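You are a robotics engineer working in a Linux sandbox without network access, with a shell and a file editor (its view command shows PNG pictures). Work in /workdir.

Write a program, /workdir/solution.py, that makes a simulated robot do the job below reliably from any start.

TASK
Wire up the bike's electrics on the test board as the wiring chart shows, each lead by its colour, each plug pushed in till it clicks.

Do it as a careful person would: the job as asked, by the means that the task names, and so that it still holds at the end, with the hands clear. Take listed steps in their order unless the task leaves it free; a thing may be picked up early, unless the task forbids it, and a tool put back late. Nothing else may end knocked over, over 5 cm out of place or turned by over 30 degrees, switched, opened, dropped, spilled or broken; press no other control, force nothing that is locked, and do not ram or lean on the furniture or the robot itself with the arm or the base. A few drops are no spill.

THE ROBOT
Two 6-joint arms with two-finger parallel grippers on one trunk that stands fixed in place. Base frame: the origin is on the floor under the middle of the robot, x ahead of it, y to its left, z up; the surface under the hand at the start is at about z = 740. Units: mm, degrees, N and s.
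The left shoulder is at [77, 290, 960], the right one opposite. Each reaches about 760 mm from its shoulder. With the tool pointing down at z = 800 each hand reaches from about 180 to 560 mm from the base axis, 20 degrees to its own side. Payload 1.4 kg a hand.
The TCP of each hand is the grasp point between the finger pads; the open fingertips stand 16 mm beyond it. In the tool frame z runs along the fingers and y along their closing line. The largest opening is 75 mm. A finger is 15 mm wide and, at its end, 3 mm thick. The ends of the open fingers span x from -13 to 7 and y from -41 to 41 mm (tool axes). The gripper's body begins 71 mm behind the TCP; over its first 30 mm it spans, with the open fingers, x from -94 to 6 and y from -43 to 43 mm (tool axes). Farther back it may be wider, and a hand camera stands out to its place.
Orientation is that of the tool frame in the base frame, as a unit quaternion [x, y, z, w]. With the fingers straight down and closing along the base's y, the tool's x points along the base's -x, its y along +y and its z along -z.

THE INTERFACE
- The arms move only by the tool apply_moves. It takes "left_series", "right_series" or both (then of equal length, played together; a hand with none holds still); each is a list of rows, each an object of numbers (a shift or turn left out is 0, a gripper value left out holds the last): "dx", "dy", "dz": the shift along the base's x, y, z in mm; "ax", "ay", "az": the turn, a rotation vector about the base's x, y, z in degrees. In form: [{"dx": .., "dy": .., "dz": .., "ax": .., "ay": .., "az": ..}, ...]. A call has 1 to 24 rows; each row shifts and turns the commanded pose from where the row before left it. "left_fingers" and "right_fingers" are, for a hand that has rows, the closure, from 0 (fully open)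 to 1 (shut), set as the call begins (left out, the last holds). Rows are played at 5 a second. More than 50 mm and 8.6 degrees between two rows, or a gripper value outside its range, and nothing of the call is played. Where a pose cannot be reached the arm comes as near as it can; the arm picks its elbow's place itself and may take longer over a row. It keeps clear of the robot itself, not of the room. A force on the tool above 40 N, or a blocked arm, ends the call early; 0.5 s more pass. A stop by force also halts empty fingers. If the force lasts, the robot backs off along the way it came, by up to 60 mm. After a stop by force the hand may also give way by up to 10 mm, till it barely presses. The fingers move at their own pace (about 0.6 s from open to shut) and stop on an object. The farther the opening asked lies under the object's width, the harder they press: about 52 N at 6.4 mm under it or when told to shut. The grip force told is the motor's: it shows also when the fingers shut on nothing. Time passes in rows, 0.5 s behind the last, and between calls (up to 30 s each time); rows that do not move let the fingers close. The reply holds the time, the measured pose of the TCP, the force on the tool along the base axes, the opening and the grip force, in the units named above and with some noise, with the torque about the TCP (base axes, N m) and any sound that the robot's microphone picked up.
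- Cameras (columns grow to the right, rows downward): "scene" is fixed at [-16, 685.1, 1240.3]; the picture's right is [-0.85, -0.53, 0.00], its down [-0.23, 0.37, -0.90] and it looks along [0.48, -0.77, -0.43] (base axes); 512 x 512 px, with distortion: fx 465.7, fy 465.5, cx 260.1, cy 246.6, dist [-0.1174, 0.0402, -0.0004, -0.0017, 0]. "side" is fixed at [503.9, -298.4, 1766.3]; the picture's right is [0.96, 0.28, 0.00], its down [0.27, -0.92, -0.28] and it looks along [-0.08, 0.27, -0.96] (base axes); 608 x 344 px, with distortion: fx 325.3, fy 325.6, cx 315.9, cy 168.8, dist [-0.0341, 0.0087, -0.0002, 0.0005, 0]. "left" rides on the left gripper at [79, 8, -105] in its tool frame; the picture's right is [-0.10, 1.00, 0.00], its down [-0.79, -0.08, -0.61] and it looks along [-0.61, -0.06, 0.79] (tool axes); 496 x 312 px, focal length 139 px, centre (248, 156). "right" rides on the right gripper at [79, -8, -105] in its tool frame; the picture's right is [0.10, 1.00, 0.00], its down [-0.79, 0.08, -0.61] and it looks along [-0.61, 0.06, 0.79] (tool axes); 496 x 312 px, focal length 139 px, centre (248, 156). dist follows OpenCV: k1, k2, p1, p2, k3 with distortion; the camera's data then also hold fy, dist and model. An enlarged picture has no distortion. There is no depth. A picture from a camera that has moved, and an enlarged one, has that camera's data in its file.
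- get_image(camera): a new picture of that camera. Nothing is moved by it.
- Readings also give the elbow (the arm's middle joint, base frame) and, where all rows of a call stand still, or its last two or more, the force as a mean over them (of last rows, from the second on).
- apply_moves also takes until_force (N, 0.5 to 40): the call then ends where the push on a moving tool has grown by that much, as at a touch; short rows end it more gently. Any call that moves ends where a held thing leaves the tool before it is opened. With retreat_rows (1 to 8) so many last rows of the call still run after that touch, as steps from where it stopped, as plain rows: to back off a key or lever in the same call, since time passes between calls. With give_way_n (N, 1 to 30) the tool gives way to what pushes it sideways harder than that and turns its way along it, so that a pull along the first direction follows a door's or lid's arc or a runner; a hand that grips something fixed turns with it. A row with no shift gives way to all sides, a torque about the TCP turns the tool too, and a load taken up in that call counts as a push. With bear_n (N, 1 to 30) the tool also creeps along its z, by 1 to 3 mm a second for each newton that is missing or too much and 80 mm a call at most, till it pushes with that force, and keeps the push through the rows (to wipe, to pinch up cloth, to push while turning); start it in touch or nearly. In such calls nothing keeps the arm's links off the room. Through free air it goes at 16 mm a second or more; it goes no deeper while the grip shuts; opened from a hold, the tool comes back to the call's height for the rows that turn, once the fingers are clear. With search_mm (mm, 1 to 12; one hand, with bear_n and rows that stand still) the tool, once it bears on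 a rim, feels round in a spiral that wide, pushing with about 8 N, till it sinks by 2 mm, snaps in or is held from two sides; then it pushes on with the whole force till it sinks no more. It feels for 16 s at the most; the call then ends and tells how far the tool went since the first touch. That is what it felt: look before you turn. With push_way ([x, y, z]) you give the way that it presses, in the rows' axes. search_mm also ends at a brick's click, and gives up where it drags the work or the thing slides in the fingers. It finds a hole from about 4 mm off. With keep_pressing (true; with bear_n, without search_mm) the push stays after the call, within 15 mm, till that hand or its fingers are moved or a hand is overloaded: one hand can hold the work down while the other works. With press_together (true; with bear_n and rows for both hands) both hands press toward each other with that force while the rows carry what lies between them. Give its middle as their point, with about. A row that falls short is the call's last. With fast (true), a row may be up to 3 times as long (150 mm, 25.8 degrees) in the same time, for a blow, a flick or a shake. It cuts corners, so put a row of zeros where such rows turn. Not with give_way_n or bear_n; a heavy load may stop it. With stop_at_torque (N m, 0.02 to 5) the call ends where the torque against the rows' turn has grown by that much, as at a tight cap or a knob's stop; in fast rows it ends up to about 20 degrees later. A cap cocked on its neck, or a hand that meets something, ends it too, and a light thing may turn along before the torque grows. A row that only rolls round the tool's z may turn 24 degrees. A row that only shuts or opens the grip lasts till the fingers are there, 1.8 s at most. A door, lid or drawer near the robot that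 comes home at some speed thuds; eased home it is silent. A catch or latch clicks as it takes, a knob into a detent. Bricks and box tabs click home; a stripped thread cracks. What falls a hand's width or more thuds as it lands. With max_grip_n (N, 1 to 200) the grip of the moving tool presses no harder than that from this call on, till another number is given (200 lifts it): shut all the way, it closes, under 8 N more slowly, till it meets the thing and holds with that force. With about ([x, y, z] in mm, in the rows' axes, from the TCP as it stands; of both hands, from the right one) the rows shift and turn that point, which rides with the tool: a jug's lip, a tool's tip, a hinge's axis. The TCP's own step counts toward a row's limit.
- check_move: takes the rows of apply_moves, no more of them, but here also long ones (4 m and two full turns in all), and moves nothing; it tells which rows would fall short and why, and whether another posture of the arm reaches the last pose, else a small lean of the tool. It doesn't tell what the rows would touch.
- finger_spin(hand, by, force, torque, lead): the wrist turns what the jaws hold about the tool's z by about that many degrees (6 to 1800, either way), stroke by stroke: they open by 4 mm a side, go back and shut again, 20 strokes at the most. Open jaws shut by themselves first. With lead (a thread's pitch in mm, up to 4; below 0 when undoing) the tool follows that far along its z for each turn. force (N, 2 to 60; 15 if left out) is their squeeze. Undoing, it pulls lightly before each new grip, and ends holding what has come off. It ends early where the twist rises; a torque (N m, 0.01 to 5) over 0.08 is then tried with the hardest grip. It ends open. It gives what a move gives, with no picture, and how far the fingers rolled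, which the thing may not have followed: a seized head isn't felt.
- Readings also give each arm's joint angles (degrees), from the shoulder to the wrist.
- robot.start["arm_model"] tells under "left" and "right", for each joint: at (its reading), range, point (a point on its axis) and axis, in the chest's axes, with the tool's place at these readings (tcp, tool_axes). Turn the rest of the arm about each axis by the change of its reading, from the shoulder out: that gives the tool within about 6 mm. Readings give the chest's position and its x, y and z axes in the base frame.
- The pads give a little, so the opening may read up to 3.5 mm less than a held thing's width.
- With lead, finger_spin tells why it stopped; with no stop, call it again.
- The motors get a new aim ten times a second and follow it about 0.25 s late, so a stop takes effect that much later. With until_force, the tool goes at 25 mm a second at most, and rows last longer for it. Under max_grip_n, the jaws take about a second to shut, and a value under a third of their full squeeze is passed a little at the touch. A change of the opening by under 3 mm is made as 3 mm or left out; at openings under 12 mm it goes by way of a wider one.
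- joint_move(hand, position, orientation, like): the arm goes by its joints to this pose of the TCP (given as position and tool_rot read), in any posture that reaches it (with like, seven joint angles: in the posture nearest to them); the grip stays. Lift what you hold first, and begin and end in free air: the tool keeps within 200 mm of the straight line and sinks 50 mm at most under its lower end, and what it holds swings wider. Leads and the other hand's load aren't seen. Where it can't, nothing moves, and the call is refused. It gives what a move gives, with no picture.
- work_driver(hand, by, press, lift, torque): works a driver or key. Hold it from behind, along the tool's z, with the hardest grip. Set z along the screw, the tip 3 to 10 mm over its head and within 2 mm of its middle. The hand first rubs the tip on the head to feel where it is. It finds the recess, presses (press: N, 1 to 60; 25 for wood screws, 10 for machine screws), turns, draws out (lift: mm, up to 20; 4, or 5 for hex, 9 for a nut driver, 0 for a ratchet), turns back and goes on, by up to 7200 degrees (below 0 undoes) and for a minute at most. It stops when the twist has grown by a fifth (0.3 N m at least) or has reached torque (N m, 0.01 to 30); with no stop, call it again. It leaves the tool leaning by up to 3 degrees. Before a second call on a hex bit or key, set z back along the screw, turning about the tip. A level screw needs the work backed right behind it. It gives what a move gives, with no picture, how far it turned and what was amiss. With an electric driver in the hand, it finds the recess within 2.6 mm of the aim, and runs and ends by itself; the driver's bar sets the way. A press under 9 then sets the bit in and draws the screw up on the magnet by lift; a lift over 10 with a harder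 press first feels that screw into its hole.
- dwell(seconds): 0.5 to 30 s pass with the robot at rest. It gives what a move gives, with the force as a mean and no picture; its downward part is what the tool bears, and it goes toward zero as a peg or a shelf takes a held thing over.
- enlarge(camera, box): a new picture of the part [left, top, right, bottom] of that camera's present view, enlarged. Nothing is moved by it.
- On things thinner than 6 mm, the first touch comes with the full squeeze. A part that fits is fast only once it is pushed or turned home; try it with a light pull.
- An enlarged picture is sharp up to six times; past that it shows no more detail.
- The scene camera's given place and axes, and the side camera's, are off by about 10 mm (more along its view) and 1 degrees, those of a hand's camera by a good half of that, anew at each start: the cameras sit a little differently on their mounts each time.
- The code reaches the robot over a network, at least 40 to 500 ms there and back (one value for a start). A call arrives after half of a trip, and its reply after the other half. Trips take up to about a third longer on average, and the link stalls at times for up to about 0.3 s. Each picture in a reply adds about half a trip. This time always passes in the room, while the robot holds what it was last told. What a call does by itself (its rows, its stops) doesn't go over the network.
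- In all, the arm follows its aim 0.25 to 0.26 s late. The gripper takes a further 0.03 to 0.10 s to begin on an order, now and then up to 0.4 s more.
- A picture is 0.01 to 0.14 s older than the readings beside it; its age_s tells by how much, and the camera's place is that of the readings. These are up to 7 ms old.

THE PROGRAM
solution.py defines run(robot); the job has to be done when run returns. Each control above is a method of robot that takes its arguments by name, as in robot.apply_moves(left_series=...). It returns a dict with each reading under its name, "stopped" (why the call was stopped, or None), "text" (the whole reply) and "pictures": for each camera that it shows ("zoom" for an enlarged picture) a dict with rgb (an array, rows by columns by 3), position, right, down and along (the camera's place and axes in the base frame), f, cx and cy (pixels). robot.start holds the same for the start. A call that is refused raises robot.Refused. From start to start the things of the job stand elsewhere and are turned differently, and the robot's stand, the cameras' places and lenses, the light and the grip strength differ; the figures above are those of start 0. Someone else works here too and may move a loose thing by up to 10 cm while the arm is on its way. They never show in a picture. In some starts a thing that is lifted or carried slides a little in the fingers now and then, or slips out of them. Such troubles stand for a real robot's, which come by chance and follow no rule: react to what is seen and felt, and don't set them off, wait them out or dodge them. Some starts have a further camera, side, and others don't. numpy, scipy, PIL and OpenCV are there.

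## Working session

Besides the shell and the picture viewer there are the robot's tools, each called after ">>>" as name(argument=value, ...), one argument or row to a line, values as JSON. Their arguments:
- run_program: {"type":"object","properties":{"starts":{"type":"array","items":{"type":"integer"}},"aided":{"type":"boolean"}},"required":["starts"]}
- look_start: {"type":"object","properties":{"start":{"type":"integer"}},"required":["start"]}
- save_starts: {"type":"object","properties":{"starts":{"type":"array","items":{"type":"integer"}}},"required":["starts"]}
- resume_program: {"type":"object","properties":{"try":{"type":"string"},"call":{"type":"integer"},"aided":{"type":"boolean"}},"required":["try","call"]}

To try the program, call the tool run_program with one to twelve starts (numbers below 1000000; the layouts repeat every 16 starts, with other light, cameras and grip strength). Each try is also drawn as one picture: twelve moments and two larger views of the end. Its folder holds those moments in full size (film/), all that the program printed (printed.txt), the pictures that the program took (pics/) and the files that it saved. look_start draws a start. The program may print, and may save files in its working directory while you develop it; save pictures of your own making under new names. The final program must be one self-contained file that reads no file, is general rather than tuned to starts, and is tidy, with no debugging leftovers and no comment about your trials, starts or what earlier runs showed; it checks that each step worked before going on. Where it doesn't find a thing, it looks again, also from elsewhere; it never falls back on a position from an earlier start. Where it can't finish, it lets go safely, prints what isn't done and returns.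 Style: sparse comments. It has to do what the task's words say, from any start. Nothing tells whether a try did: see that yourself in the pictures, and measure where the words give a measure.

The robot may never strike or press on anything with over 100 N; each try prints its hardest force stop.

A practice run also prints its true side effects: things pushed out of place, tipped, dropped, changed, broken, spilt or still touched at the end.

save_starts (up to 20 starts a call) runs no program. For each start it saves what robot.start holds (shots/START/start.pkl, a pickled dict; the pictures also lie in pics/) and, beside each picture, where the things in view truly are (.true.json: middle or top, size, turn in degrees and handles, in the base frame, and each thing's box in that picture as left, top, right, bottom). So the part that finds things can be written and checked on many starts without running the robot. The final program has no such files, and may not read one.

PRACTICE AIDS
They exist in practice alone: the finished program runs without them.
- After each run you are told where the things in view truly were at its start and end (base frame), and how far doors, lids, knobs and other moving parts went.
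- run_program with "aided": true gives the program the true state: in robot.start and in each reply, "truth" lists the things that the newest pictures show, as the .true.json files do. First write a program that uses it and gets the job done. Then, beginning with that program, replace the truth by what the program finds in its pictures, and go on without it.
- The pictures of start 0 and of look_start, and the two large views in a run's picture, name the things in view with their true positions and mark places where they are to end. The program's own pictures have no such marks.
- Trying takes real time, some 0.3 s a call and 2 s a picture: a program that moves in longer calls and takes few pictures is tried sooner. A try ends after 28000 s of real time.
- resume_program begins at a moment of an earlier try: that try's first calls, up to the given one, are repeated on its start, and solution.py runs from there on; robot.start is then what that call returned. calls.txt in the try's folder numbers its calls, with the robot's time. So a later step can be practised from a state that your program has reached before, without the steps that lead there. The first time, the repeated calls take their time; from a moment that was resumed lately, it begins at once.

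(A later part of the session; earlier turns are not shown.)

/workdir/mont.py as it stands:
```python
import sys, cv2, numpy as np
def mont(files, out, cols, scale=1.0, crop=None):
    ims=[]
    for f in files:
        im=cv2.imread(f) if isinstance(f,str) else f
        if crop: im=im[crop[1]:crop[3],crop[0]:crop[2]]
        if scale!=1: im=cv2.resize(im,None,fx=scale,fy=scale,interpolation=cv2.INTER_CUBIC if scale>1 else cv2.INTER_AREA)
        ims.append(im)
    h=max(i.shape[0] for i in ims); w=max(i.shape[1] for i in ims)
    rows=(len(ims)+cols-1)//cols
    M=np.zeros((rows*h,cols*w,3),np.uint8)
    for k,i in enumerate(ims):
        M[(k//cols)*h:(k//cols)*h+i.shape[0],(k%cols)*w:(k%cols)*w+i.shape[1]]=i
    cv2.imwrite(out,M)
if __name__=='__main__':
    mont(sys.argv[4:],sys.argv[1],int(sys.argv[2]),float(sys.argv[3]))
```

```bash
cd /workdir && cat src/30_plug.py; cat show.py brief.py aims.py sel.py pics.py
```

```text
# Hue and saturation of the leads once the socket blocks are taken as white.
HUES = {'red': (2, .76), 'orange': (24, .83), 'yellow': (50, .81), 'green': (134, .62), 'blue': (222, .71), 'purple': (271, .57)}
COLOURS = [*HUES, 'white']
# A plug: x along its pin, origin in the middle of its body.
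BODY = np.array([12.87, 6.45, 6.45])
ROUNDING = 2.47
PIN_TIP = np.array([22.87, 0., 0.])
TAIL = np.array([-23., 0., 0.])
CORD = 390.
SLEEVE = np.array([[-16., 3.62], [-18, 3.32], [-20, 3.02]])
Plug = collections.namedtuple('Plug', 'colour pose score crowding', defaults=(0.,))
CORNERS = np.array(list(itertools.product((-1, 1), repeat=3)))


def ramp(value, low, high):
    return np.clip((value - low) / (high - low), 0, 1).astype(np.float32)


def shades(view):
    """For each lead's colour and for the bench mat, how surely each pixel shows it."""
    if view.shades is None:
        balanced = cv2.GaussianBlur((view.rgb / view.geometry.white).astype(np.float32), (0, 0), .6) + np.float32(.004)
        hue, saturation, value = cv2.split(cv2.cvtColor(balanced, cv2.COLOR_RGB2HSV))
        greenness = balanced[..., 1] / balanced[..., ::2].mean(-1)
        mat = (greenness > 1.1) & (saturation < .35)
        tint = cv2.GaussianBlur(np.log(balanced[..., ::2] / balanced[..., 1:2]), (0, 0), .6)
        level, mat_tint = (np.median(value[mat]), np.median(tint[mat], 0)) if mat.mean() > .05 else (.5, np.full(2, -.2))
        view.shades = {
            'mat': ramp(-np.linalg.norm(tint - mat_tint, axis=-1) / np.linalg.norm(mat_tint), -.65, -.35),
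            'white': ramp(-saturation, -.24, -.14) * ramp(-greenness, -1.12, -1.05) * ramp(value / level, .95, 1.3)}
        for name, (own_hue, own_saturation) in HUES.items():
            width = 11 if own_hue < 60 else 22
            floor = .7 if name in ('orange', 'yellow') else .55
            view.shades[name] = (ramp(-np.abs(wrap(hue - own_hue)), -1.3 * width, -.8 * width) * ramp(value, .07, .13)
                                 * ramp(saturation / own_saturation, floor - .13, floor + .13))
    return view.shades


def outline(view, plug):
    """Points of the plug's silhouette: place in the plug, outward direction in the picture, and radius."""
    core = CORNERS * (BODY - ROUNDING)
    corners = view.project(apply(plug, core))
    hull = cv2.convexHull(corners.astype(np.float32), returnPoints=False)[:, 0]
    scale = view.scale(plug[:3, 3])
    points, normals, radii = [], [], []
    for a, b in zip(hull, np.roll(hull, -1)):
        edge = corners[b] - corners[a]
        normal = unit(np.array([edge[1], -edge[0]]) + 1e-9)
        normal *= np.sign(normal @ (corners[a] - corners.mean(0)))
        count = int(np.linalg.norm(edge) / scale / 1.3) + 1
        for t in (np.arange(count) + .5) / count:
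            points.append(core[a] + t * (core[b] - core[a]))
            normals.append(normal)
            radii.append(ROUNDING)
    points, normals, radii = np.array(points), np.array(normals), np.array(radii)
    root, end = view.project(apply(plug, [[-BODY[0], 0, 0], [-BODY[0] - 25, 0, 0]]))
    rim = view.project(apply(plug, points)) + normals * ROUNDING * scale
    along = unit(end - root + 1e-9)
    across = np.array([along[1], -along[0]])
    free = (np.abs((rim - root) @ across) > 4.6 * scale) | ((rim - root) @ along < -4.6 * scale)
    points, normals, radii = list(points[free]), list(normals[free]), list(radii[free])
    for (x, radius), sign in itertools.product(SLEEVE, (-1, 1)):
        pixel = view.project(apply(plug, [x, 0, 0])) + sign * across * radius * scale
        if cv2.pointPolygonTest(corners[hull].astype(np.float32), tuple(map(float, pixel)), True) < -2.5 * scale:
            points.append([x, 0, 0])
            normals.append(sign * across)
            radii.append(radius)
    return np.array(points), np.array(normals), np.array(radii)


def rim_distance(view, plug, points, normals, radii):
    world = apply(plug, points)
    pixels = view.project(world)
    depth = (world - view.camera[:3, 3]) @ view.camera[:3, 2]
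    return pixels, radii * view.f / depth * np.sqrt(1 + (view.flat(pixels) * normals).sum(1) ** 2)


def find_edges(view, colour, pixels, normals, reach):
    """Along each normal, the shift to where the plug's colour ends, and how clear that edge is."""
    steps = np.arange(-np.ceil(reach) - 3, np.ceil(reach) + 3.1, .5)
    lines = pixels[:, None] + steps[:, None] * normals[:, None]
    lines = lines + np.array([-1, 0, 1])[:, None, None, None] * (normals[:, ::-1] * [1, -1])[:, None]
    rgb = sample(view.rgb.astype(np.float32), lines).mean(0) / view.geometry.white
    shade, mat = (sample(shades(view)[name], lines).mean(0) for name in (colour, 'mat'))
    slope = ndimage.gaussian_filter1d(rgb, 1.6, axis=1, order=1)
    slope = np.linalg.norm(slope - .6 * slope.mean(-1, keepdims=True), axis=-1)
    within, beyond = np.roll(shade, 5, 1), np.roll(shade, -6, 1)
    trust = within * (1.15 - beyond if colour == 'white' else 1 - beyond)
    trust = np.maximum(trust * (.6 + .4 * np.roll(mat, -6, 1)), (1 - np.roll(mat, 5, 1)) * np.roll(mat, -6, 1))
    score = np.sqrt(slope) * trust * np.exp(-.5 * (steps / (1.2 * reach)) ** 2) * (np.abs(steps) <= reach)
    rows = np.arange(len(pixels))
    peak = (slope >= np.roll(slope, 1, 1)) & (slope > np.roll(slope, -1, 1))
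    best = np.clip((score * peak).argmax(1), 1, len(steps) - 2)
    a, b, c = (slope[rows, best + k] for k in (-1, 0, 1))
    shift = steps[best] + .5 * np.clip((a - c) / (2 * (a - 2 * b + c) - 1e-9), -1, 1)
    return shift, np.minimum((score * peak)[rows, best] / .08, 1) * inside(pixels, 4)


def fit_plug(views, colour, plug, prior, reach=4.):
    """Fits the plug's silhouette. Returns its pose and the share of the outline that was found."""
    for span in (reach, reach, .6 * reach, 1.5, 1., 1.):
        seen = []
        for view in views:
            points, normals, radii = outline(view, plug)
            pixels, offset = rim_distance(view, plug, points, normals, radii)
            scale = view.scale(plug[:3, 3])
            shift, clear = find_edges(view, colour, pixels + normals * offset[:, None], normals, max(span * scale, 2))
            seen.append((view, points, normals, radii, (pixels * normals).sum(1) + offset + shift, clear, .6 + .15 * scale))

        def misses(candidate):
            out = []
            for view, points, normals, radii, edge, _, noise in seen:
                pixels, offset = rim_distance(view, candidate, points, normals, radii)
                out.append(((pixels * normals).sum(1) + offset - edge) / noise)
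            return np.concatenate(out + [prior(candidate)])

        clear = np.concatenate([s[5] for s in seen])
        miss = misses(plug)
        jac = np.array([(misses(plug @ nudge(.05 * e)) - miss) / .05 for e in np.eye(6)]).T
        step, weight = np.zeros(6), np.ones(len(miss))
        for softness in (3, 2, 1, 1):
            weight[:len(clear)] = clear / (1 + ((miss + jac @ step)[:len(clear)] / (softness * max(span / 2, .7))) ** 2)
            step = -np.linalg.solve((jac.T * weight) @ jac + .003 * np.eye(6), (jac.T * weight) @ miss)
        plug = plug @ nudge(step)
    return plug, float(np.mean((clear > .4) & (np.abs(miss + jac @ step)[:len(clear)] < 1.2)))


def lying(table, slack=1.):
    def prior(plug):
        tilt = np.degrees(plug[2, :2])
        return np.array([plug[2, 3] - table - BODY[2] - .06 * abs(tilt[1]), tilt[0] / 4, tilt[1] / 10]) / slack
    return prior


def bench_map(view, world, height):
    """The picture's colours laid flat on the board's frame, a pixel to the millimetre."""
    pixels = view.project(apply(world.frame(), MAP_POINTS + [0, 0, height]))
    seen = inside(pixels, 2) & ~(sample(gripper_mask(view), pixels) > 0)
    return {name: sample(shade, pixels) * seen for name, shade in shades(view).items()}, seen


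def gripper_mask(view):
    mask = np.zeros((HEIGHT, WIDTH), np.uint8)
    for sign in (-1, 1):
        y = view.opening / 2
        finger = [[x, sign * (y + out), z] for x, out, z in
                  ((6, 0, 16), (6, 3, 16), (-8, 0, 16), (6, 30, -71), (6, 0, -71), (-94, 0, -71), (-94, 20, -71))]
        cv2.fillConvexPoly(mask, cv2.convexHull(view.project(apply(view.tool, finger)).astype(np.int32)), 1)
    return mask


MAP_ORIGIN = np.array([-440., -520.])
MAP_POINTS = np.stack(np.meshgrid(np.arange(440) + MAP_ORIGIN[0], np.arange(1040) + MAP_ORIGIN[1], [0.], indexing='ij'), -1)[:, :, 0]


def on_map(layer, points):
    """A bench map's values at points given in the board's frame."""
    return sample(layer, (np.asarray(points)[..., :2] - MAP_ORIGIN + .5)[..., ::-1])


def follow_cord(layer, point, angle, step=6.):
    """Places and headings along a cord in a bench map, a step apart."""
    trail = []
    for _ in range(int(CORD / step)):
        angles = angle + np.arange(-40, 41, 4.)
        rays = point + np.array([way(a) for a in angles])[:, None] * np.arange(3., 24, 2)[:, None]
        support = on_map(layer, rays) @ np.linspace(1.5, .5, rays.shape[1]) / rays.shape[1] * np.cos(np.radians(angles - angle)) ** 2
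        if support.max() < .2:
            break
        angle = angles[support.argmax()]
        point = point + step * way(angle)
        trail.append(pose(point, turn('z', angle)))
    return trail


def plug_template(angle):
    x, y = np.meshgrid(np.arange(-36, 37.), np.arange(-36, 37.), indexing='ij')
    c, s = way(angle)[:2]
    along, across = x * c + y * s, np.abs(y * c - x * s)
    parts = [((np.abs(along) < 11.5) & (across < 5.5), .7), ((along < -14) & (along > -24) & (across < 2.5), .2),
             ((along < -24) & (along > -34) & (across < 1.8), .1), ((along > 19) & (along < 28) & (across < 3), -.25),
             ((along < -21) & (along > -32) & (across > 6) & (across < 9), -.15),
             ((np.abs(along) < 12) & (across > 11) & (across < 14), -.2)]
    return sum(mask * weight / mask.sum() for mask, weight in parts).ravel()


ANGLES = np.arange(-180, 180, 6.)
TEMPLATES = np.array([plug_template(a) for a in ANGLES], np.float32)


def spot_plugs(shade):
    """Places and headings in a bench map that look like a plug with its cord, best first."""
    thick = cv2.GaussianBlur(shade, (0, 0), 3.5)
    padded = np.pad(shade, 36)
    rows, columns = np.nonzero(thick[::2, ::2] > .66)
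    if not 0 < len(rows) < 4000:
        return []
    places = np.c_[rows, columns] * 2
    scores = np.array([padded[i:i + 73, j:j + 73].ravel() for i, j in places]) @ TEMPLATES.T
    found = []
    for k in np.argsort(-scores.max(1)):
        if scores[k].max() > .55 and all(np.linalg.norm(places[k] + MAP_ORIGIN - f[0]) > 13 for f in found):
            found.append((places[k] + MAP_ORIGIN, ANGLES[scores[k].argmax()], scores[k].max()))
    return found


def showing(view, colour, plug, points):
    return sample(shades(view)[colour], view.project(apply(plug, points)))


def colour_of(view, plug):
    body = [[x, y, z] for x in (-10, -5, 0, 5) for y in (-3, 0, 3) for z in (0, 4)]
    shares = {colour: showing(view, colour, plug, body).mean() for colour in COLOURS}
    shares['white'] = .3 * shares['white'] + .15 * (1 - showing(view, 'mat', plug, body).mean())
    best = max(shares, key=shares.get)
    return best if shares[best] > .17 else None


def tail(view, colour, plug):
    """How clearly a cord leaves the plug at its back."""
    points = [[[x, y * width, z] for y in np.linspace(-1, 1, 9)] for x, width, z in ((-22, 1, 0), (-29, 3, -1), (-35, 5, -2), (-41, 8, -3))]
    return showing(view, colour, plug, points).max(1).mean()


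def patch(xs, ys, z):
    return np.array([[x, y, z] for x in xs for y in ys], float)


def crowding(view, colour, plug):
    """How much of other plugs and cords lies on the plug or where the fingers come down; above 1 it is too much."""
    hull = cv2.convexHull(view.project(apply(plug, np.r_[CORNERS * BODY, CORNERS * [0, 4, 4] - [26, 0, 0]])).astype(np.float32))
    top = np.r_[patch(np.arange(-11, 9, 1.5), (-3.5, -1.2, 1.2, 3.5), 6.4), patch(np.arange(-25, -14, 1.5), (-1, 1), 3)]
    shares = [max(showing(view, other, plug, top).mean() / (2 if other == 'white' else 1) for other in COLOURS if other != colour) / .08]
    for sign in (-1, 1):
        side = patch(np.arange(-16, 1, 1.5), sign * np.arange(9., 17.5, 1.5), -4)
        apart = [cv2.pointPolygonTest(hull, tuple(map(float, pixel)), True) < -1.5 for pixel in view.project(apply(plug, side))]
        shares.append(np.max([showing(view, other, plug, side) * (apart if other == colour else 1) for other in COLOURS], 0).mean() / .15)
    return max(shares)


def settle_on(view, colour, plug, reach):
    """The plug lying near a guess, pin first, and how well it fits."""
    plug, share = fit_plug([view], colour, plug, lying(BENCH, .5), reach)
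    reverse = plug @ nudge([0, 0, 0, 0, 0, 180])
    if tail(view, colour, reverse) > tail(view, colour, plug) + .3:
        plug, share = fit_plug([view], colour, reverse, lying(BENCH, .5), 2.)
    return plug, share * (colour_of(view, plug) == colour)


def find_plugs(view, world, colours):
    """The loose plugs in a picture, surest first."""
    maps, _ = bench_map(view, world, BODY[2])
    on_mat = cv2.blur(maps['mat'], (61, 61)) > .25
    found = []
    for colour in colours:
        for place, angle, score in spot_plugs(maps[colour] * on_mat * (MAP_POINTS[..., 0] < -6))[:4]:
            plug, share = settle_on(view, colour, world.frame() @ pose([*place, BODY[2]], turn('z', angle)), 4.)
            found.append(Plug(colour, plug, share * score))
    kept = []
    for plug in sorted(found, key=lambda p: -p.score):
        if plug.score > .3 and all(distance(plug.pose, other.pose) > (10 if plug.score > .6 or other.colour != plug.colour else 34)
                                   for other in kept):
            kept.append(plug._replace(crowding=crowding(view, plug.colour, plug.pose)))
    return kept


def read_chart(view, world):
    """Each socket's colour, from the order of the wires under the chart's terminals; None if that is unclear."""
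    across, up = np.meshgrid(np.arange(1.1, -1.1, -.002), np.arange(.7, -.2, -.006))
    pixels = view.project(view.camera[:3, 3] + 400 * np.stack([np.ones_like(up), across, up], -1) @ world.frame()[:3, :3].T)
    balanced = cv2.GaussianBlur(sample((view.rgb / view.geometry.white).astype(np.float32), pixels), (0, 0), .8)
    hue, saturation, value = cv2.split(cv2.cvtColor(balanced, cv2.COLOR_RGB2HSV))
    saturation = saturation * inside(pixels) * (value > .15)
    hues = np.array([own for own, _ in HUES.values()])
    pairs = np.array([pair for pair in itertools.combinations(SOCKETS, 2) if pair[1] - pair[0] > 400])
    votes = collections.Counter()
    for row_hue, row in zip(hue, saturation):
        wires = find_peaks(row, height=.3, prominence=.2, width=(0, 14))[0]
        if not 12 <= len(wires) <= 18:
            continue
        names = np.array(list(HUES))[np.abs(wrap(row_hue[wires, None] - hues)).argmin(1)]
        for first, last in itertools.product(wires[:3], wires[-3:]):
            expected = first + (SOCKETS - pairs[:, :1]) / (pairs[:, 1:] - pairs[:, :1]) * (last - first)
            gaps = np.abs(expected[..., None] - wires) / (expected[:, -1] - expected[:, 0])[:, None, None]
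            for gap in gaps[(gaps.min(-1) < .012).sum(1) == 12]:
                chart = tuple(str(names[g.argmin()]) if g.min() < .012 else 'white' for g in gap)
                votes[chart] += all(chart.count(colour) == 2 for colour in COLOURS)
    ranked = votes.most_common(2) + [(None, 0)] * 2
    return ranked[0][0] if ranked[0][1] > 2 * ranked[1][1] + 2 else None
"""python3 show.py RUN [from] [to]: the notes of a try"""
import sys,pickle,numpy as np
np.set_printoptions(precision=1,suppress=True,linewidth=250)
L=pickle.load(open(f'runs/{sys.argv[1]}/log.pkl','rb')); N=[int(x) for x in sys.argv[2:] if x.isdigit()]; a,b=(N+[0,10**9][len(N):])
def P(p): return '(%.0f %.0f %.0f°)'%(p[0,3],p[1,3],np.degrees(np.arctan2(p[1,0],p[0,0])))
def F(v):
    if isinstance(v,np.ndarray) and v.shape==(4,4): return P(v)
    if isinstance(v,(float,np.floating)): return '%.1f'%v if abs(v)>=1 else '%.2f'%v
    if isinstance(v,(list,tuple)): return '['+' '.join(F(x) for x in v)+']'
    if isinstance(v,np.ndarray): return '['+' '.join('%.1f'%x for x in v.ravel())+']'
    return str(v)
n=0;k=0
for e in L[1:]:
    if e[0]!='note': n+=1; k+=len(e[2].get('pictures',{})); continue
    if not a<=k<=b: continue
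    if e[1]=='scan': print(n,f'p{k-1}','scan',' '.join(f'{c[0]}{P(p)}{s*100:.0f}'+(f'/{k[0]:.1f}' if k and k[0]>.5 else '') for c,p,s,*k in e[2]['found']) if '-s' in sys.argv else len(e[2]['found']))
    else: print(n,f'p{k-1}',e[1],' '.join(f'{x}={F(v)}' for x,v in e[2].items() if x not in('held','moved')))
"""python3 brief.py RUNPREFIX [starts]: one line of events per try"""
import sys,pickle,glob,numpy as np
def P(p): return '(%.0f,%.0f,%.0f)'%(p[0,3],p[1,3],np.degrees(np.arctan2(p[1,0],p[0,0])))
ds=sorted(glob.glob(f'runs/{sys.argv[1]}_start*'),key=lambda d:int(d.split('start')[1]))
for d in ds:
    if len(sys.argv)>2 and d.split('start')[1] not in sys.argv[2:]: continue
    L=pickle.load(open(d+'/log.pkl','rb')); n=k=0; o=[]
    for e in L[1:]:
        if e[0]!='note':
            n+=1; r=e[2]; k+=len(r.get('pictures',{})); last=r
            if r.get('stopped'): o.append('STOP')
            h=str(r.get('heard') or '')
            for w in('pop','thud'):
                if w in h: o.append(w.upper())
            if 'leant' in r.get('text',''): o.append('LEANT')
            continue
        t,x=e[1:]
        if t=='take': o.append(f"| {n}p{k-1} {x['colour'][0]}{x['hand'][0].upper()}{x['socket']}")
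        if t=='tug': o.append(f"| {n}p{k-1} TUG{x['colour'][0]}{x['length']}")
        if t=='try': o.append(('ok' if x['clicked'] else 'x')+str(len(x['trace'])-5)+'(%.0f)'%x['trace'][4][0])
        if t=='put': o.append('put')
        if t=='empty': o.append(f"EMPTY{x['socket']}")
        if t=='trouble': o.append(f"[{n} {x['text'][:46].replace('the ','')}]")
    print(d.split('start')[1],f"n={n} t={last.get('t',0):.0f} cpu={last.get('cpu',0):.0f}",' '.join(o)); print()
"""python3 aims.py RUN a b: commanded vs measured"""
import sys
from lib import *
np.set_printoptions(precision=1)
R=Replay('runs/'+sys.argv[1]); aim={h:read_pose(R.start,h) for h in HANDS}
a,b=int(sys.argv[2]),int(sys.argv[3])
for n,(nm,kw,r) in enumerate(R.calls[:b],1):
    if 'refused' in r: continue
    for h in HANDS:
        if h+'_series' not in kw: continue
        for row in kw[h+'_series']: aim[h]=displaced(aim[h],np.array([row[k] for k in('dx','dy','dz','ax','ay','az')]))
        rd=read_pose(r,h)
        ex=[l[:150] for l in r['text'].split('\n') if not l.startswith(('left','right','chest','t:','truth'))]
        if n>=a: print(n,h[0],len(kw[h+'_series']),rd[:3,3],'yaw %.0f'%(heading(rd[:3,1])-90),'aim-read',difference(aim[h],rd),'F',np.array(r[h+'_force']).round(0),r[h+'_grip_width'],np.array(r[h+'_joint angles']).round(0) if '-q' in sys.argv else '',' '.join(ex))
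        if r.get('stopped'): aim[h]=rd
"""python3 sel.py RUN i,j,k cols scale"""
import sys,glob,cv2
from mont import mont
d=sys.argv[1]; idx=[int(x) for x in sys.argv[2].split(',')]; cols=int(sys.argv[3]) if len(sys.argv)>3 else 2; sc=float(sys.argv[4]) if len(sys.argv)>4 else 1
fs=[f for f in sorted(glob.glob(f'runs/{d}/pics/*.png'),key=lambda f:int(f.split('/')[-1].split('_')[0])) if '/000_' not in f]
ims=[]
for k in idx:
    im=cv2.imread(fs[k])
    if im.shape[1]==496: im=im[::-1,::-1].copy()
    cv2.putText(im,str(k),(4,22),0,.7,(0,255,255),2); ims.append(im)
mont(ims,'v/a.png',cols,sc)
import sys,glob,cv2
from mont import mont
d=sys.argv[1]; a=int(sys.argv[2]); b=int(sys.argv[3]); cols=int(sys.argv[4]) if len(sys.argv)>4 else 2; sc=float(sys.argv[5]) if len(sys.argv)>5 else 1
fs=[f for f in sorted(glob.glob(f'runs/{d}/pics/*.png'),key=lambda f:int(f.split('/')[-1].split('_')[0])) if '/000_' not in f]
ims=[]
for k,f in list(enumerate(fs))[a:b or None]:
    im=cv2.imread(f)
    if im.shape[1]==496: im=im[::-1,::-1].copy()
    cv2.putText(im,str(k),(4,22),0,.7,(0,255,255),2); ims.append(im)
mont(ims,'v/a.png',cols,sc); print(len(fs))
```

```bash
cd /workdir && python3 brief.py 017; python3 show.py 017_start1 | tail -40 | cut -c1-260
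```

```text
1 n=215 t=368 cpu=8 | 42p22 gR13 ok1(8) | 78p29 TUGg112 | 95p33 gR11 STOP x2(10) STOP STOP STOP x3(10) STOP STOP STOP x3(10) STOP STOP STOP x3(10) STOP STOP STOP x3(10) STOP x1(7) [170 green plug did not go in] put | 178p37 gR11 [186 fingers did not close on green plug al] | 190p40 TUGg184 | 207p44 gR11

2 n=215 t=323 cpu=11 | 40p21 bR9 ok1(7) | 68p27 TUGb112 [77 right hand out of reach, approached as far as ] | 80p29 bR12 ok1(8) | 106p33 TUGg106 | 127p38 gR11 [133 fingers did not get down beside green ] | 139p42 gR11 [141 something lies on or beside green plug] | 143p44 TUGg106 [155 right hand out of reach, approached as far as ] | 160p48 gR11 [167 fingers did not get down beside green ] | 173p52 gR11 [187 green plug did not go in] put THUD | 194p58 oL6

4 n=215 t=366 cpu=10 | 42p22 yR7 ok1(5) | 72p28 TUGy112 [81 right hand out of reach, approached as far as ] | 84p30 TUGy106 [93 right hand out of reach, approached as far as ] | 96p32 TUGy88 [104 right hand out of reach, approached as far as ] | 107p34 TUGy124 [119 right hand out of reach, approached as far as ] | 122p37 TUGy106 [133 right hand out of reach, approached as far as ] | 136p40 TUGp106 [139 right hand out of reach, approached as far as ] | 145p43 pR2 ok1(7) | 180p50 TUGp106 [187 fingers did not close on purple cord a] | 191p52 pL1 ok1(8)

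5 n=215 t=330 cpu=8 | 40p21 bR9 ok1(7) | 71p27 TUGb88 | 87p31 bR12 STOP STOP x3(7) STOP STOP STOP x3(7) STOP x1(3) STOP x1(6) STOP x1(6) STOP STOP STOP x3(6) [159 blue plug did not go in] put | 167p35 bR12 STOP [170 stopped in row 3 (right hand): force on th] | 174p37 TUGb106 [180 fingers did not close on blue cord alo] | 184p39 bR12 STOP ok2(6) | 209p43 TUGg106

6 n=215 t=291 cpu=7 | 42p22 gR11 [60 green plug did not go in] put | 67p28 gR11 STOP [79 stopped in row 1 (right hand): force on th] | 83p32 gR11 x1(5) x1(5) STOP x1(2) STOP x1(5) STOP x1(6) STOP STOP STOP x3(7) [160 green plug did not go in] put STOP | 167p39 gR11 x1(5) x1(5)

8 n=215 t=337 cpu=10 | 40p21 rR5 ok1(6) | 69p27 TUGr124 [81 left hand out of reach, approached as far as t] | 85p30 rR8 ok1(6) | 112p34 TUGy106 [119 fingers did not close on yellow cord a] | 125p37 yL7 STOP [131 stopped in row 1 (left hand): force on the] | 137p41 yL7 STOP [143 stopped in row 7 (left hand): force on the] | 147p43 TUGy106 [154 fingers did not close on yellow cord a] | 160p46 yL7 STOP [166 stopped in row 1 (left hand): force on the] | 171p49 bR9 ok1(6) | 200p55 bR12

9 n=215 t=345 cpu=9 | 40p21 bR9 ok1(5) | 69p27 TUGb94 | 85p31 bR12 ok1(6) | 110p35 TUGg106 [117 fingers did not close on green cord al] | 123p38 gR11 ok1(8) | 152p44 gR13 ok1(7) | 177p48 rR5 ok1(6) | 211p55 TUGr106

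11 n=215 t=354 cpu=8 | 38p21 rR5 ok1(8) | 72p28 TUGr106 [80 fingers did not close on red cord alon] | 84p30 rR8 ok1(6) | 111p34 TUGy106 | 130p39 yR7 ok1(8) | 161p45 yR10 ok1(8) | 186p50 pR2 ok1(11)

74 p28 try socket=13 aim=[0 0] trace=[[-7.3 0.4 0.3] [-4.5 0.9 0.8] [-3.1 0.4 -0.6] [2.1 -1.5 0.6] [7.6 1.4 1.6] [10.4 -0.5 0.2]] clicked=True stopped=None
78 p29 scan 9
78 p29 tug colour=green hand=right cord=(346 -383 58°) length=112 tilt=20.0 spot=(453 -355 -0°)
80 p30 cord colour=green cord=(346 -383 58°) best=1.00 shift=2.0
86 p30 shut opening=1.8 lifted=1.8
87 p30 hoisted opening=1.4 hook=[344.9 -382.6 906.2] hand=right
88 p30 hanging opening=1.4 hook=[492.7 -356.7 906.9] hand=right
90 p31 landed opening=1.4 spot=(453 -355 -0°) hand=right
95 p33 scan 10
95 p33 take colour=green hand=right plug=(469 -350 -36°) socket=11
97 p34 close colour=green plug=(469 -351 -30°) share=0.72 crowding=0.00
102 p35 touch colour=green toe=-0.36 pitch=-1.7 rise=0.52 share=0.50 off=[-0.6 3.2 0.3] plug=(470 -350 -38°)
103 p35 shut opening=11.9
108 p36 sight socket=11 holes=[9 10 12] shift=[-0.5 -0.0 -0.0]
117 p36 try socket=11 aim=[0 0] trace=[[-8.0 0.3 -0.2] [-3.8 0.9 0.0] [-1.5 0.7 0.8] [1.1 0.1 0.4] [9.6 1.0 3.3] [7.1 -1.5 2.2] [3.8 0.6 1.7]] clicked=False stopped=stopped in row 10 (right hand): the force on the tool passed its limit at 40 N (the readings ar
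128 p36 try socket=11 aim=[0 2] trace=[[-8.3 -0.1 4.1] [-5.8 -1.9 1.3] [-0.6 1.5 1.9] [1.4 1.0 2.8] [9.6 1.0 3.8] [7.3 0.2 2.2] [6.9 0.0 2.1] [3.3 0.3 0.8]] clicked=False stopped=stopped in row 7 (right hand): the force on the tool passed its limit at 40 N (th
138 p36 try socket=11 aim=[0 -2] trace=[[-8.8 -0.3 0.3] [-5.4 0.0 -2.3] [-0.4 -0.7 -1.5] [1.0 -1.0 -1.9] [10.0 0.9 3.3] [7.7 -0.6 1.9] [7.3 0.5 2.3] [3.2 0.2 1.8]] clicked=False stopped=stopped in row 8 (right hand): the force on the tool passed its limit at 4
149 p36 try socket=11 aim=[2 0] trace=[[-8.0 3.2 0.8] [-5.4 0.4 1.5] [-0.9 1.6 -0.6] [2.5 1.5 0.9] [9.6 1.1 3.7] [7.9 -0.2 2.0] [6.7 0.2 2.3] [4.0 0.1 2.7]] clicked=False stopped=stopped in row 9 (right hand): the force on the tool passed its limit at 40 N (th
160 p36 try socket=11 aim=[-2 0] trace=[[-7.6 -2.6 -0.3] [-4.5 -2.4 0.4] [-1.8 -3.4 0.0] [0.7 -2.5 0.2] [9.9 0.7 3.3] [7.9 -0.0 2.3] [4.8 0.0 2.3] [3.4 0.3 2.6]] clicked=False stopped=stopped in row 8 (right hand): the force on the tool passed its limit at 40 
169 p36 try socket=11 aim=[0 4] trace=[[-6.6 1.4 7.0] [-5.8 -0.6 3.1] [-0.2 -1.6 4.5] [1.9 -0.1 5.2] [7.3 1.1 7.7] [-4.9 1.0 0.6]] clicked=False stopped=stopped in row 8 (right hand): the force on the tool passed its limit at 40 N (the readings are from after 
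170 p36 trouble colour=green text=the green plug did not go in
171 p36 put colour=green spot=(429 -344 -0°)
178 p37 scan 9
178 p37 take colour=green hand=right plug=(433 -338 -37°) socket=11
180 p38 close colour=green plug=(433 -337 -35°) share=0.87 crowding=0.00
185 p39 touch colour=green toe=0.32 pitch=-13.8 rise=-0.77 share=0.92 off=[1.1 -1.7 -2.0] plug=(435 -338 -29°)
186 p39 shut opening=16.9
186 p39 trouble colour=green text=the fingers did not close on the green plug alone
190 p40 scan 8
190 p40 tug colour=green hand=right cord=(330 -377 77°) length=184 tilt=20.0 spot=(441 -308 -0°)
192 p41 cord colour=green cord=(330 -377 77°) best=0.99 shift=1.5
198 p41 shut opening=1.4 lifted=1.4
199 p41 hoisted opening=1.1 hook=[360.1 -385.3 927.6] hand=right
200 p41 hanging opening=1.1 hook=[497.5 -311.9 929.5] hand=right
202 p42 landed opening=1.1 spot=(441 -308 -0°) hand=right
207 p44 scan 9
207 p44 take colour=green hand=right plug=(489 -336 39°) socket=11
209 p45 close colour=green plug=(488 -338 40°) share=0.88 crowding=0.00
214 p46 touch colour=green toe=-0.08 pitch=1.5 rise=-0.62 share=0.90 off=[3.4 1.6 0.0] plug=(489 -336 40°)
215 p46 shut opening=11.9
```

```bash
cd /workdir && python3 aims.py 017_start1 108 119 | cut -c1-330; python3 aims.py 017_start1 66 74 | cut -c1-250; python3 sel.py 017_start1 27,28,33,34,35,36 2 1
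```

```text
109 r 3 [ 489.  -346.3  784.9] yaw -2 aim-read [ 0.6  2.3 -1.4 -0.   0.1  0.1] F [ 1. -1. -1.] 11.9  
110 r 2 [ 490.1 -343.8  783.9] yaw -2 aim-read [ 1.1  2.2 -1.8 -0.   0.   0.2] F [-2.  0.  0.] 11.9  
111 r 2 [ 493.6 -343.7  783.3] yaw -2 aim-read [ 1.6  1.9 -1.6 -0.1  0.1  0.2] F [-2. -1.  1.] 11.9  
112 r 2 [ 497.8 -343.1  783.6] yaw -2 aim-read [ 0.9  1.1 -1.6 -0.2  0.2  0.1] F [-2. -0.  0.] 11.9  
113 r 2 [ 500.1 -343.1  784.3] yaw -2 aim-read [ 1.   0.3 -2.2 -0.2  0.3  0.2] F [-2. -1. -0.] 11.9  
114 r 2 [ 502.8 -343.9  784.3] yaw -2 aim-read [ 1.3  0.3 -2.8 -0.3  0.   0.2] F [-3. -1.  0.] 11.9  
115 r 8 [ 511.3 -343.   787.4] yaw -2 aim-read [ 54.4  -1.5  39.9  -0.8 -13.1   0.9] F [-9. -0. -0.] 11.9  
116 r 20 [ 508.9 -345.3  787. ] yaw -2 aim-read [ 2.4  2.3  0.4  0.  -1.1  0.2] F [2. 1. 2.] 11.9  
117 r 20 [ 506.2 -343.3  790.1] yaw -2 aim-read [ 6.7 -2.  -3.1 -0.1 -4.6 -0. ] F [-6.  0. -2.] 11.9  stops so far: 1, the hardest at 40 N stopped in row 10 (right hand): the force on the tool passed its limit at 40 N (the readings are from after the stop); the commanded pose is now the m
118 r 3 [ 500.3 -342.8  784.6] yaw -2 aim-read [-10.7  -1.2   0.9   0.1   2.4  -0.2] F [ 6.  0. -3.] 11.9  stops so far: 1, the hardest at 40 N
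119 r 2 [ 491.8 -343.8  786.3] yaw -2 aim-read [-12.   -1.3   0.   -0.1   2.8  -0.4] F [ 1. -0. -1.] 11.9  stops so far: 1, the hardest at 40 N
66 r 3 [ 490.8 -462.4  785.4] yaw -2 aim-read [ 0.4  1.6 -1.2  0.1  0.  -0. ] F [-2.  1.  1.] 11.9  
67 r 2 [ 492.2 -460.3  785.2] yaw -2 aim-read [ 0.5  1.2 -2.1  0.1  0.   0.1] F [-2.  0.  0.] 11.9  
68 r 2 [ 491.9 -460.4  783.6] yaw -2 aim-read [ 0.8  0.8 -1.5  0.1 -0.2  0.2] F [-2.  0.  1.] 11.9  
69 r 2 [ 495.9 -460.3  784.6] yaw -2 aim-read [ 0.6  0.3 -1.8  0.1 -0.3  0.2] F [-2.  0.  1.] 11.9  
70 r 2 [ 498.7 -460.   785. ] yaw -2 aim-read [ 0.7 -0.5 -2.5  0.1 -0.2  0.1] F [-6.  2.  1.] 11.9  
71 r 2 [ 500.1 -460.5  783.7] yaw -2 aim-read [ 2.3 -0.7 -1.8 -0.  -0.   0. ] F [-2.  1.  0.] 11.9  
72 r 2 [ 505.3 -462.4  784.7] yaw -2 aim-read [ 1.7  0.9 -2.1 -0.   0.3 -0.2] F [-2.  0.  0.] 11.9  
73 r 8 [ 510.8 -459.7  786.4] yaw -1 aim-read [ 55.1  -2.3  39.1  -3.  -12.6   2.6] F [-7. -1. -1.] 11.9  
74 r 20 [ 513.7 -461.3  785.3] yaw -2 aim-read [-2.9  1.6  1.1  0.3 -0.3  0.5] F [ 4. -1.  0.] 11.9  heard: snap
```

View /workdir/v/a.png

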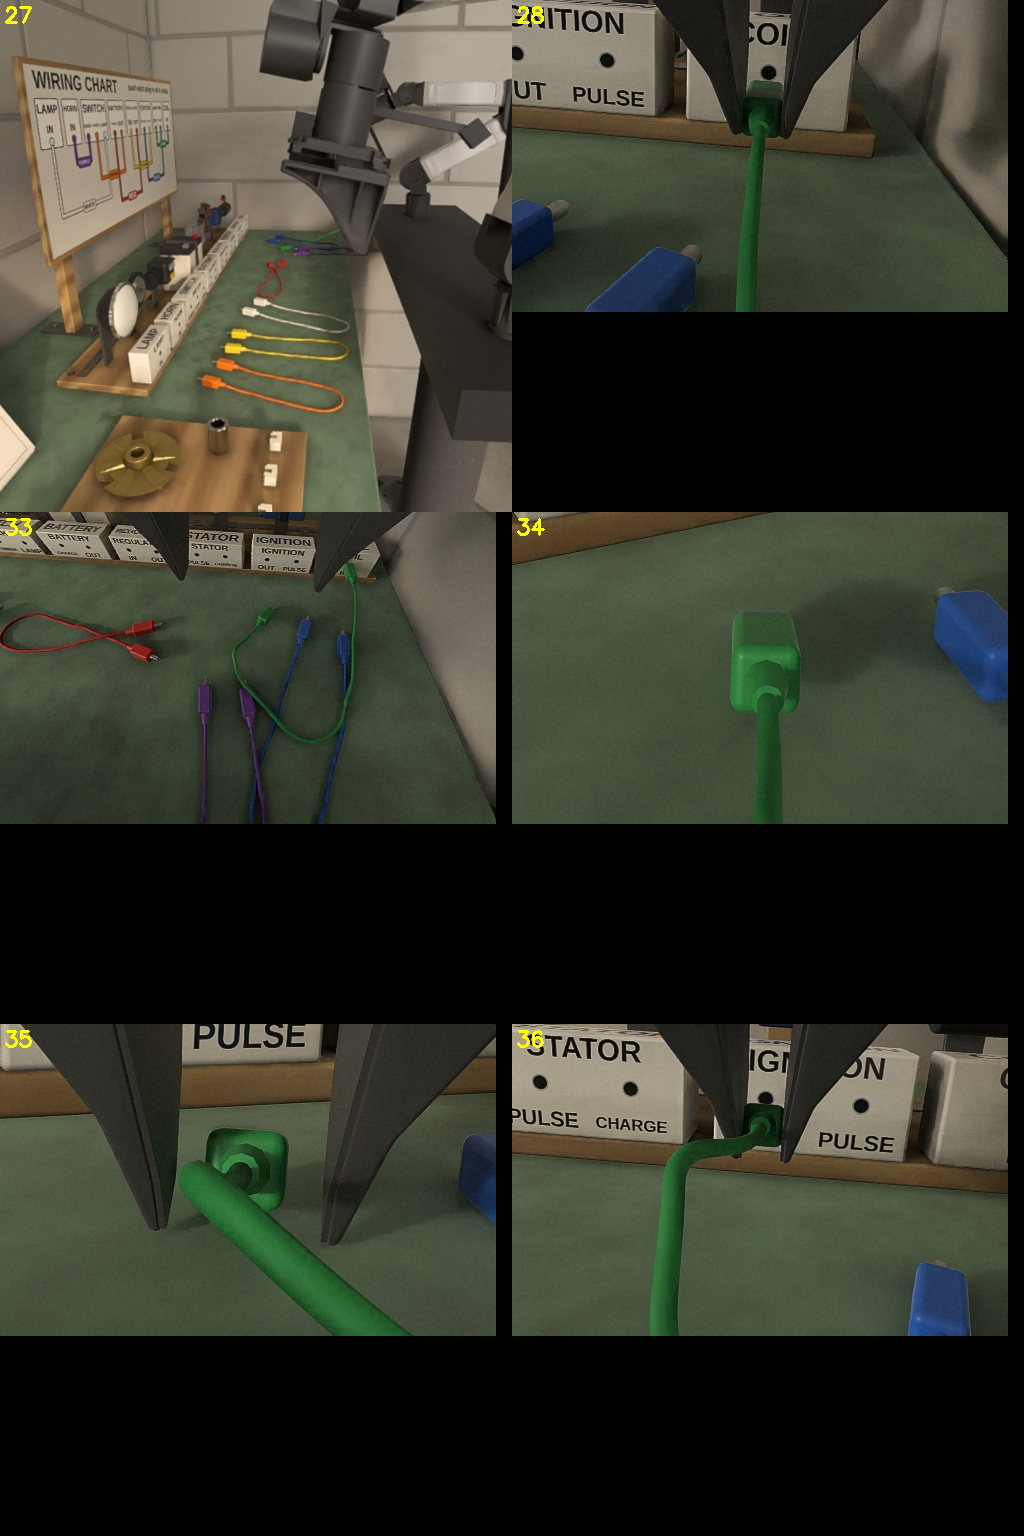

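```bash
cd /workdir && python3 show.py 017_start5 31 40 | grep -v ' try ' | cut -c1-200; python3 show.py 017_start6 22 42 | grep -v ' try '| cut -c1-200; cat mont.py; cat > sel2.py <<'E'
"""python3 sel2.py cols scale RUN:i,j RUN:k ..."""
import sys,glob,cv2
from mont import mont
cols=int(sys.argv[1]); sc=float(sys.argv[2]); ims=[]
for spec in sys.argv[3:]:
    d,idx=spec.split(':')
    if '_' not in d: a,b=d.split('/'); d=f'{int(a):03d}_start{b}'
    fs=[f for f in sorted(glob.glob(f'runs/{d}/pics/*.png'),key=lambda f:int(f.split('/')[-1].split('_')[0])) if '/000_' not in f]
    for k in map(int,idx.split(',')):
        im=cv2.imread(fs[k])
        if im.shape[1]==496: im=im[::-1,::-1].copy()
        cv2.putText(im,d.split('start')[1]+':'+str(k),(4,22),0,.7,(0,255,255),2); ims.append(im)
mont(ims,'v/a.png',cols,sc)
E
python3 sel2.py 3 .7 17/5:32,33,34,37,41,42 17/6:25,26,27,29,30,31,33,34,35
```

```text
87 p31 scan 9
87 p31 take colour=blue hand=right plug=(454 -290 2°) socket=12
89 p32 close colour=blue plug=(454 -293 2°) share=1.0 crowding=0.00
93 p33 touch colour=blue toe=-0.34 pitch=1.3 rise=-0.74 share=0.97 off=[1.1 0.3 0.3] plug=(455 -292 3°)
94 p33 shut opening=12.0
99 p34 sight socket=12 holes=[10 11 13] shift=[0.1 -0.2 -0.3]
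159 p34 trouble colour=blue text=the blue plug did not go in
160 p34 put colour=blue spot=(421 -313 0°)
167 p35 scan 10
167 p35 take colour=blue hand=right plug=(424 -315 -14°) socket=12
169 p36 close colour=blue plug=(426 -317 -16°) share=1.0 crowding=0.00
170 p36 trouble colour=blue text=stopped in row 3 (right hand): the force on the tool passed its limit at 40 N (the readings are from after the stop); the commanded pose is now the measured one
174 p37 scan 8
174 p37 tug colour=blue hand=right cord=(363 -274 -78°) length=106 tilt=20.0 spot=(421 -281 0°)
176 p38 cord colour=blue cord=(363 -274 -78°) best=0.98 shift=-1.0
180 p38 shut opening=0.30 lifted=0.00
180 p38 trouble colour=blue text=the fingers did not close on the blue cord alone
184 p39 scan 7
184 p39 take colour=blue hand=right plug=(418 -312 -14°) socket=12
39 p21 scan 13
42 p22 scan 6
42 p22 plan colour=green hand=right socket=11 spot=(433 -442 1°) cost=6.2
42 p22 take colour=green hand=right plug=(383 -31 -5°) socket=11
44 p23 close colour=green plug=(386 -31 -6°) share=0.93 crowding=0.00
48 p24 touch colour=green toe=2.7 pitch=-13.9 rise=-1.7 share=0.92 off=[-7.6 -2.6 -2.8] plug=(378 -32 -5°)
53 p25 touch colour=green toe=3.2 pitch=-14.1 rise=-2.5 share=0.88 off=[2.9 0.6 -2.5] plug=(381 -31 -4°)
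54 p25 shut opening=11.9
56 p25 hoisted opening=11.9 hook=[389.8 -81.0 1217.9] hand=right
57 p25 hanging opening=11.9 hook=[475.1 -439.4 1216.9] hand=right
59 p26 landed opening=11.9 spot=(433 -442 1°) hand=right
60 p27 trouble colour=green text=the green plug did not go in
60 p27 put colour=green spot=(430 -306 1°)
67 p28 scan 10
67 p28 plan colour=green hand=right socket=11 spot=(385 -447 1°) cost=51.4
67 p28 take colour=green hand=right plug=(411 -424 -14°) socket=11
69 p29 close colour=green plug=(413 -424 -14°) share=0.93 crowding=0.00
73 p30 touch colour=green toe=1.8 pitch=0.19 rise=-0.94 share=0.80 off=[-5.6 0.2 -1.7] plug=(408 -423 -13°)
78 p31 touch colour=green toe=2.1 pitch=0.55 rise=-1.5 share=0.86 off=[-0.6 -0.8 -2.0] plug=(407 -423 -12°)
79 p31 trouble colour=green text=stopped in row 1 (right hand): the force on the tool passed its limit at 40 N (the readings are from after the stop); the commanded pose is now the measured one
83 p32 scan 8
83 p32 plan colour=green hand=right socket=11 spot=(385 -443 1°) cost=46.2
83 p32 take colour=green hand=right plug=(437 -303 6°) socket=11
85 p33 close colour=green plug=(439 -305 1°) share=1.0 crowding=0.00
89 p34 touch colour=green toe=1.5 pitch=0.11 rise=-1.4 share=0.73 off=[-5.9 -1.6 -1.5] plug=(434 -306 2°)
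93 p35 touch colour=green toe=1.9 pitch=0.10 rise=-1.5 share=0.79 off=[-1.9 -1.3 -1.8] plug=(433 -307 3°)
94 p35 shut opening=11.9
96 p35 hoisted opening=11.9 hook=[423.5 -422.9 1218.5] hand=right
97 p35 hanging opening=11.9 hook=[426.7 -440.0 1217.4] hand=right
99 p36 landed opening=11.9 spot=(385 -443 1°) hand=right
104 p38 sight socket=11 holes=[9 10 12] shift=[1.2 1.1 -0.3]
160 p38 trouble colour=green text=the green plug did not go in
161 p38 put colour=green spot=(407 -306 1°)
167 p39 scan 9
167 p39 plan colour=green hand=right socket=11 spot=(446 -445 1°) cost=18.1
167 p39 take colour=green hand=right plug=(378 -448 -50°) socket=11
169 p40 close colour=green plug=(380 -448 -51°) share=1.0 crowding=0.00
174 p41 touch colour=green toe=1.1 pitch=-0.16 rise=-0.71 share=0.87 off=[-4.3 -3.0 -1.2] plug=(378 -448 -52°)
import sys, cv2, numpy as np
def mont(files, out, cols, scale=1.0, crop=None):
    ims=[]
    for f in files:
        im=cv2.imread(f) if isinstance(f,str) else f
        if crop: im=im[crop[1]:crop[3],crop[0]:crop[2]]
        if scale!=1: im=cv2.resize(im,None,fx=scale,fy=scale,interpolation=cv2.INTER_CUBIC if scale>1 else cv2.INTER_AREA)
        ims.append(im)
    h=max(i.shape[0] for i in ims); w=max(i.shape[1] for i in ims)
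    rows=(len(ims)+cols-1)//cols
    M=np.zeros((rows*h,cols*w,3),np.uint8)
    for k,i in enumerate(ims):
        M[(k//cols)*h:(k//cols)*h+i.shape[0],(k%cols)*w:(k%cols)*w+i.shape[1]]=i
    cv2.imwrite(out,M)
if __name__=='__main__':
    mont(sys.argv[4:],sys.argv[1],int(sys.argv[2]),float(sys.argv[3]))
```

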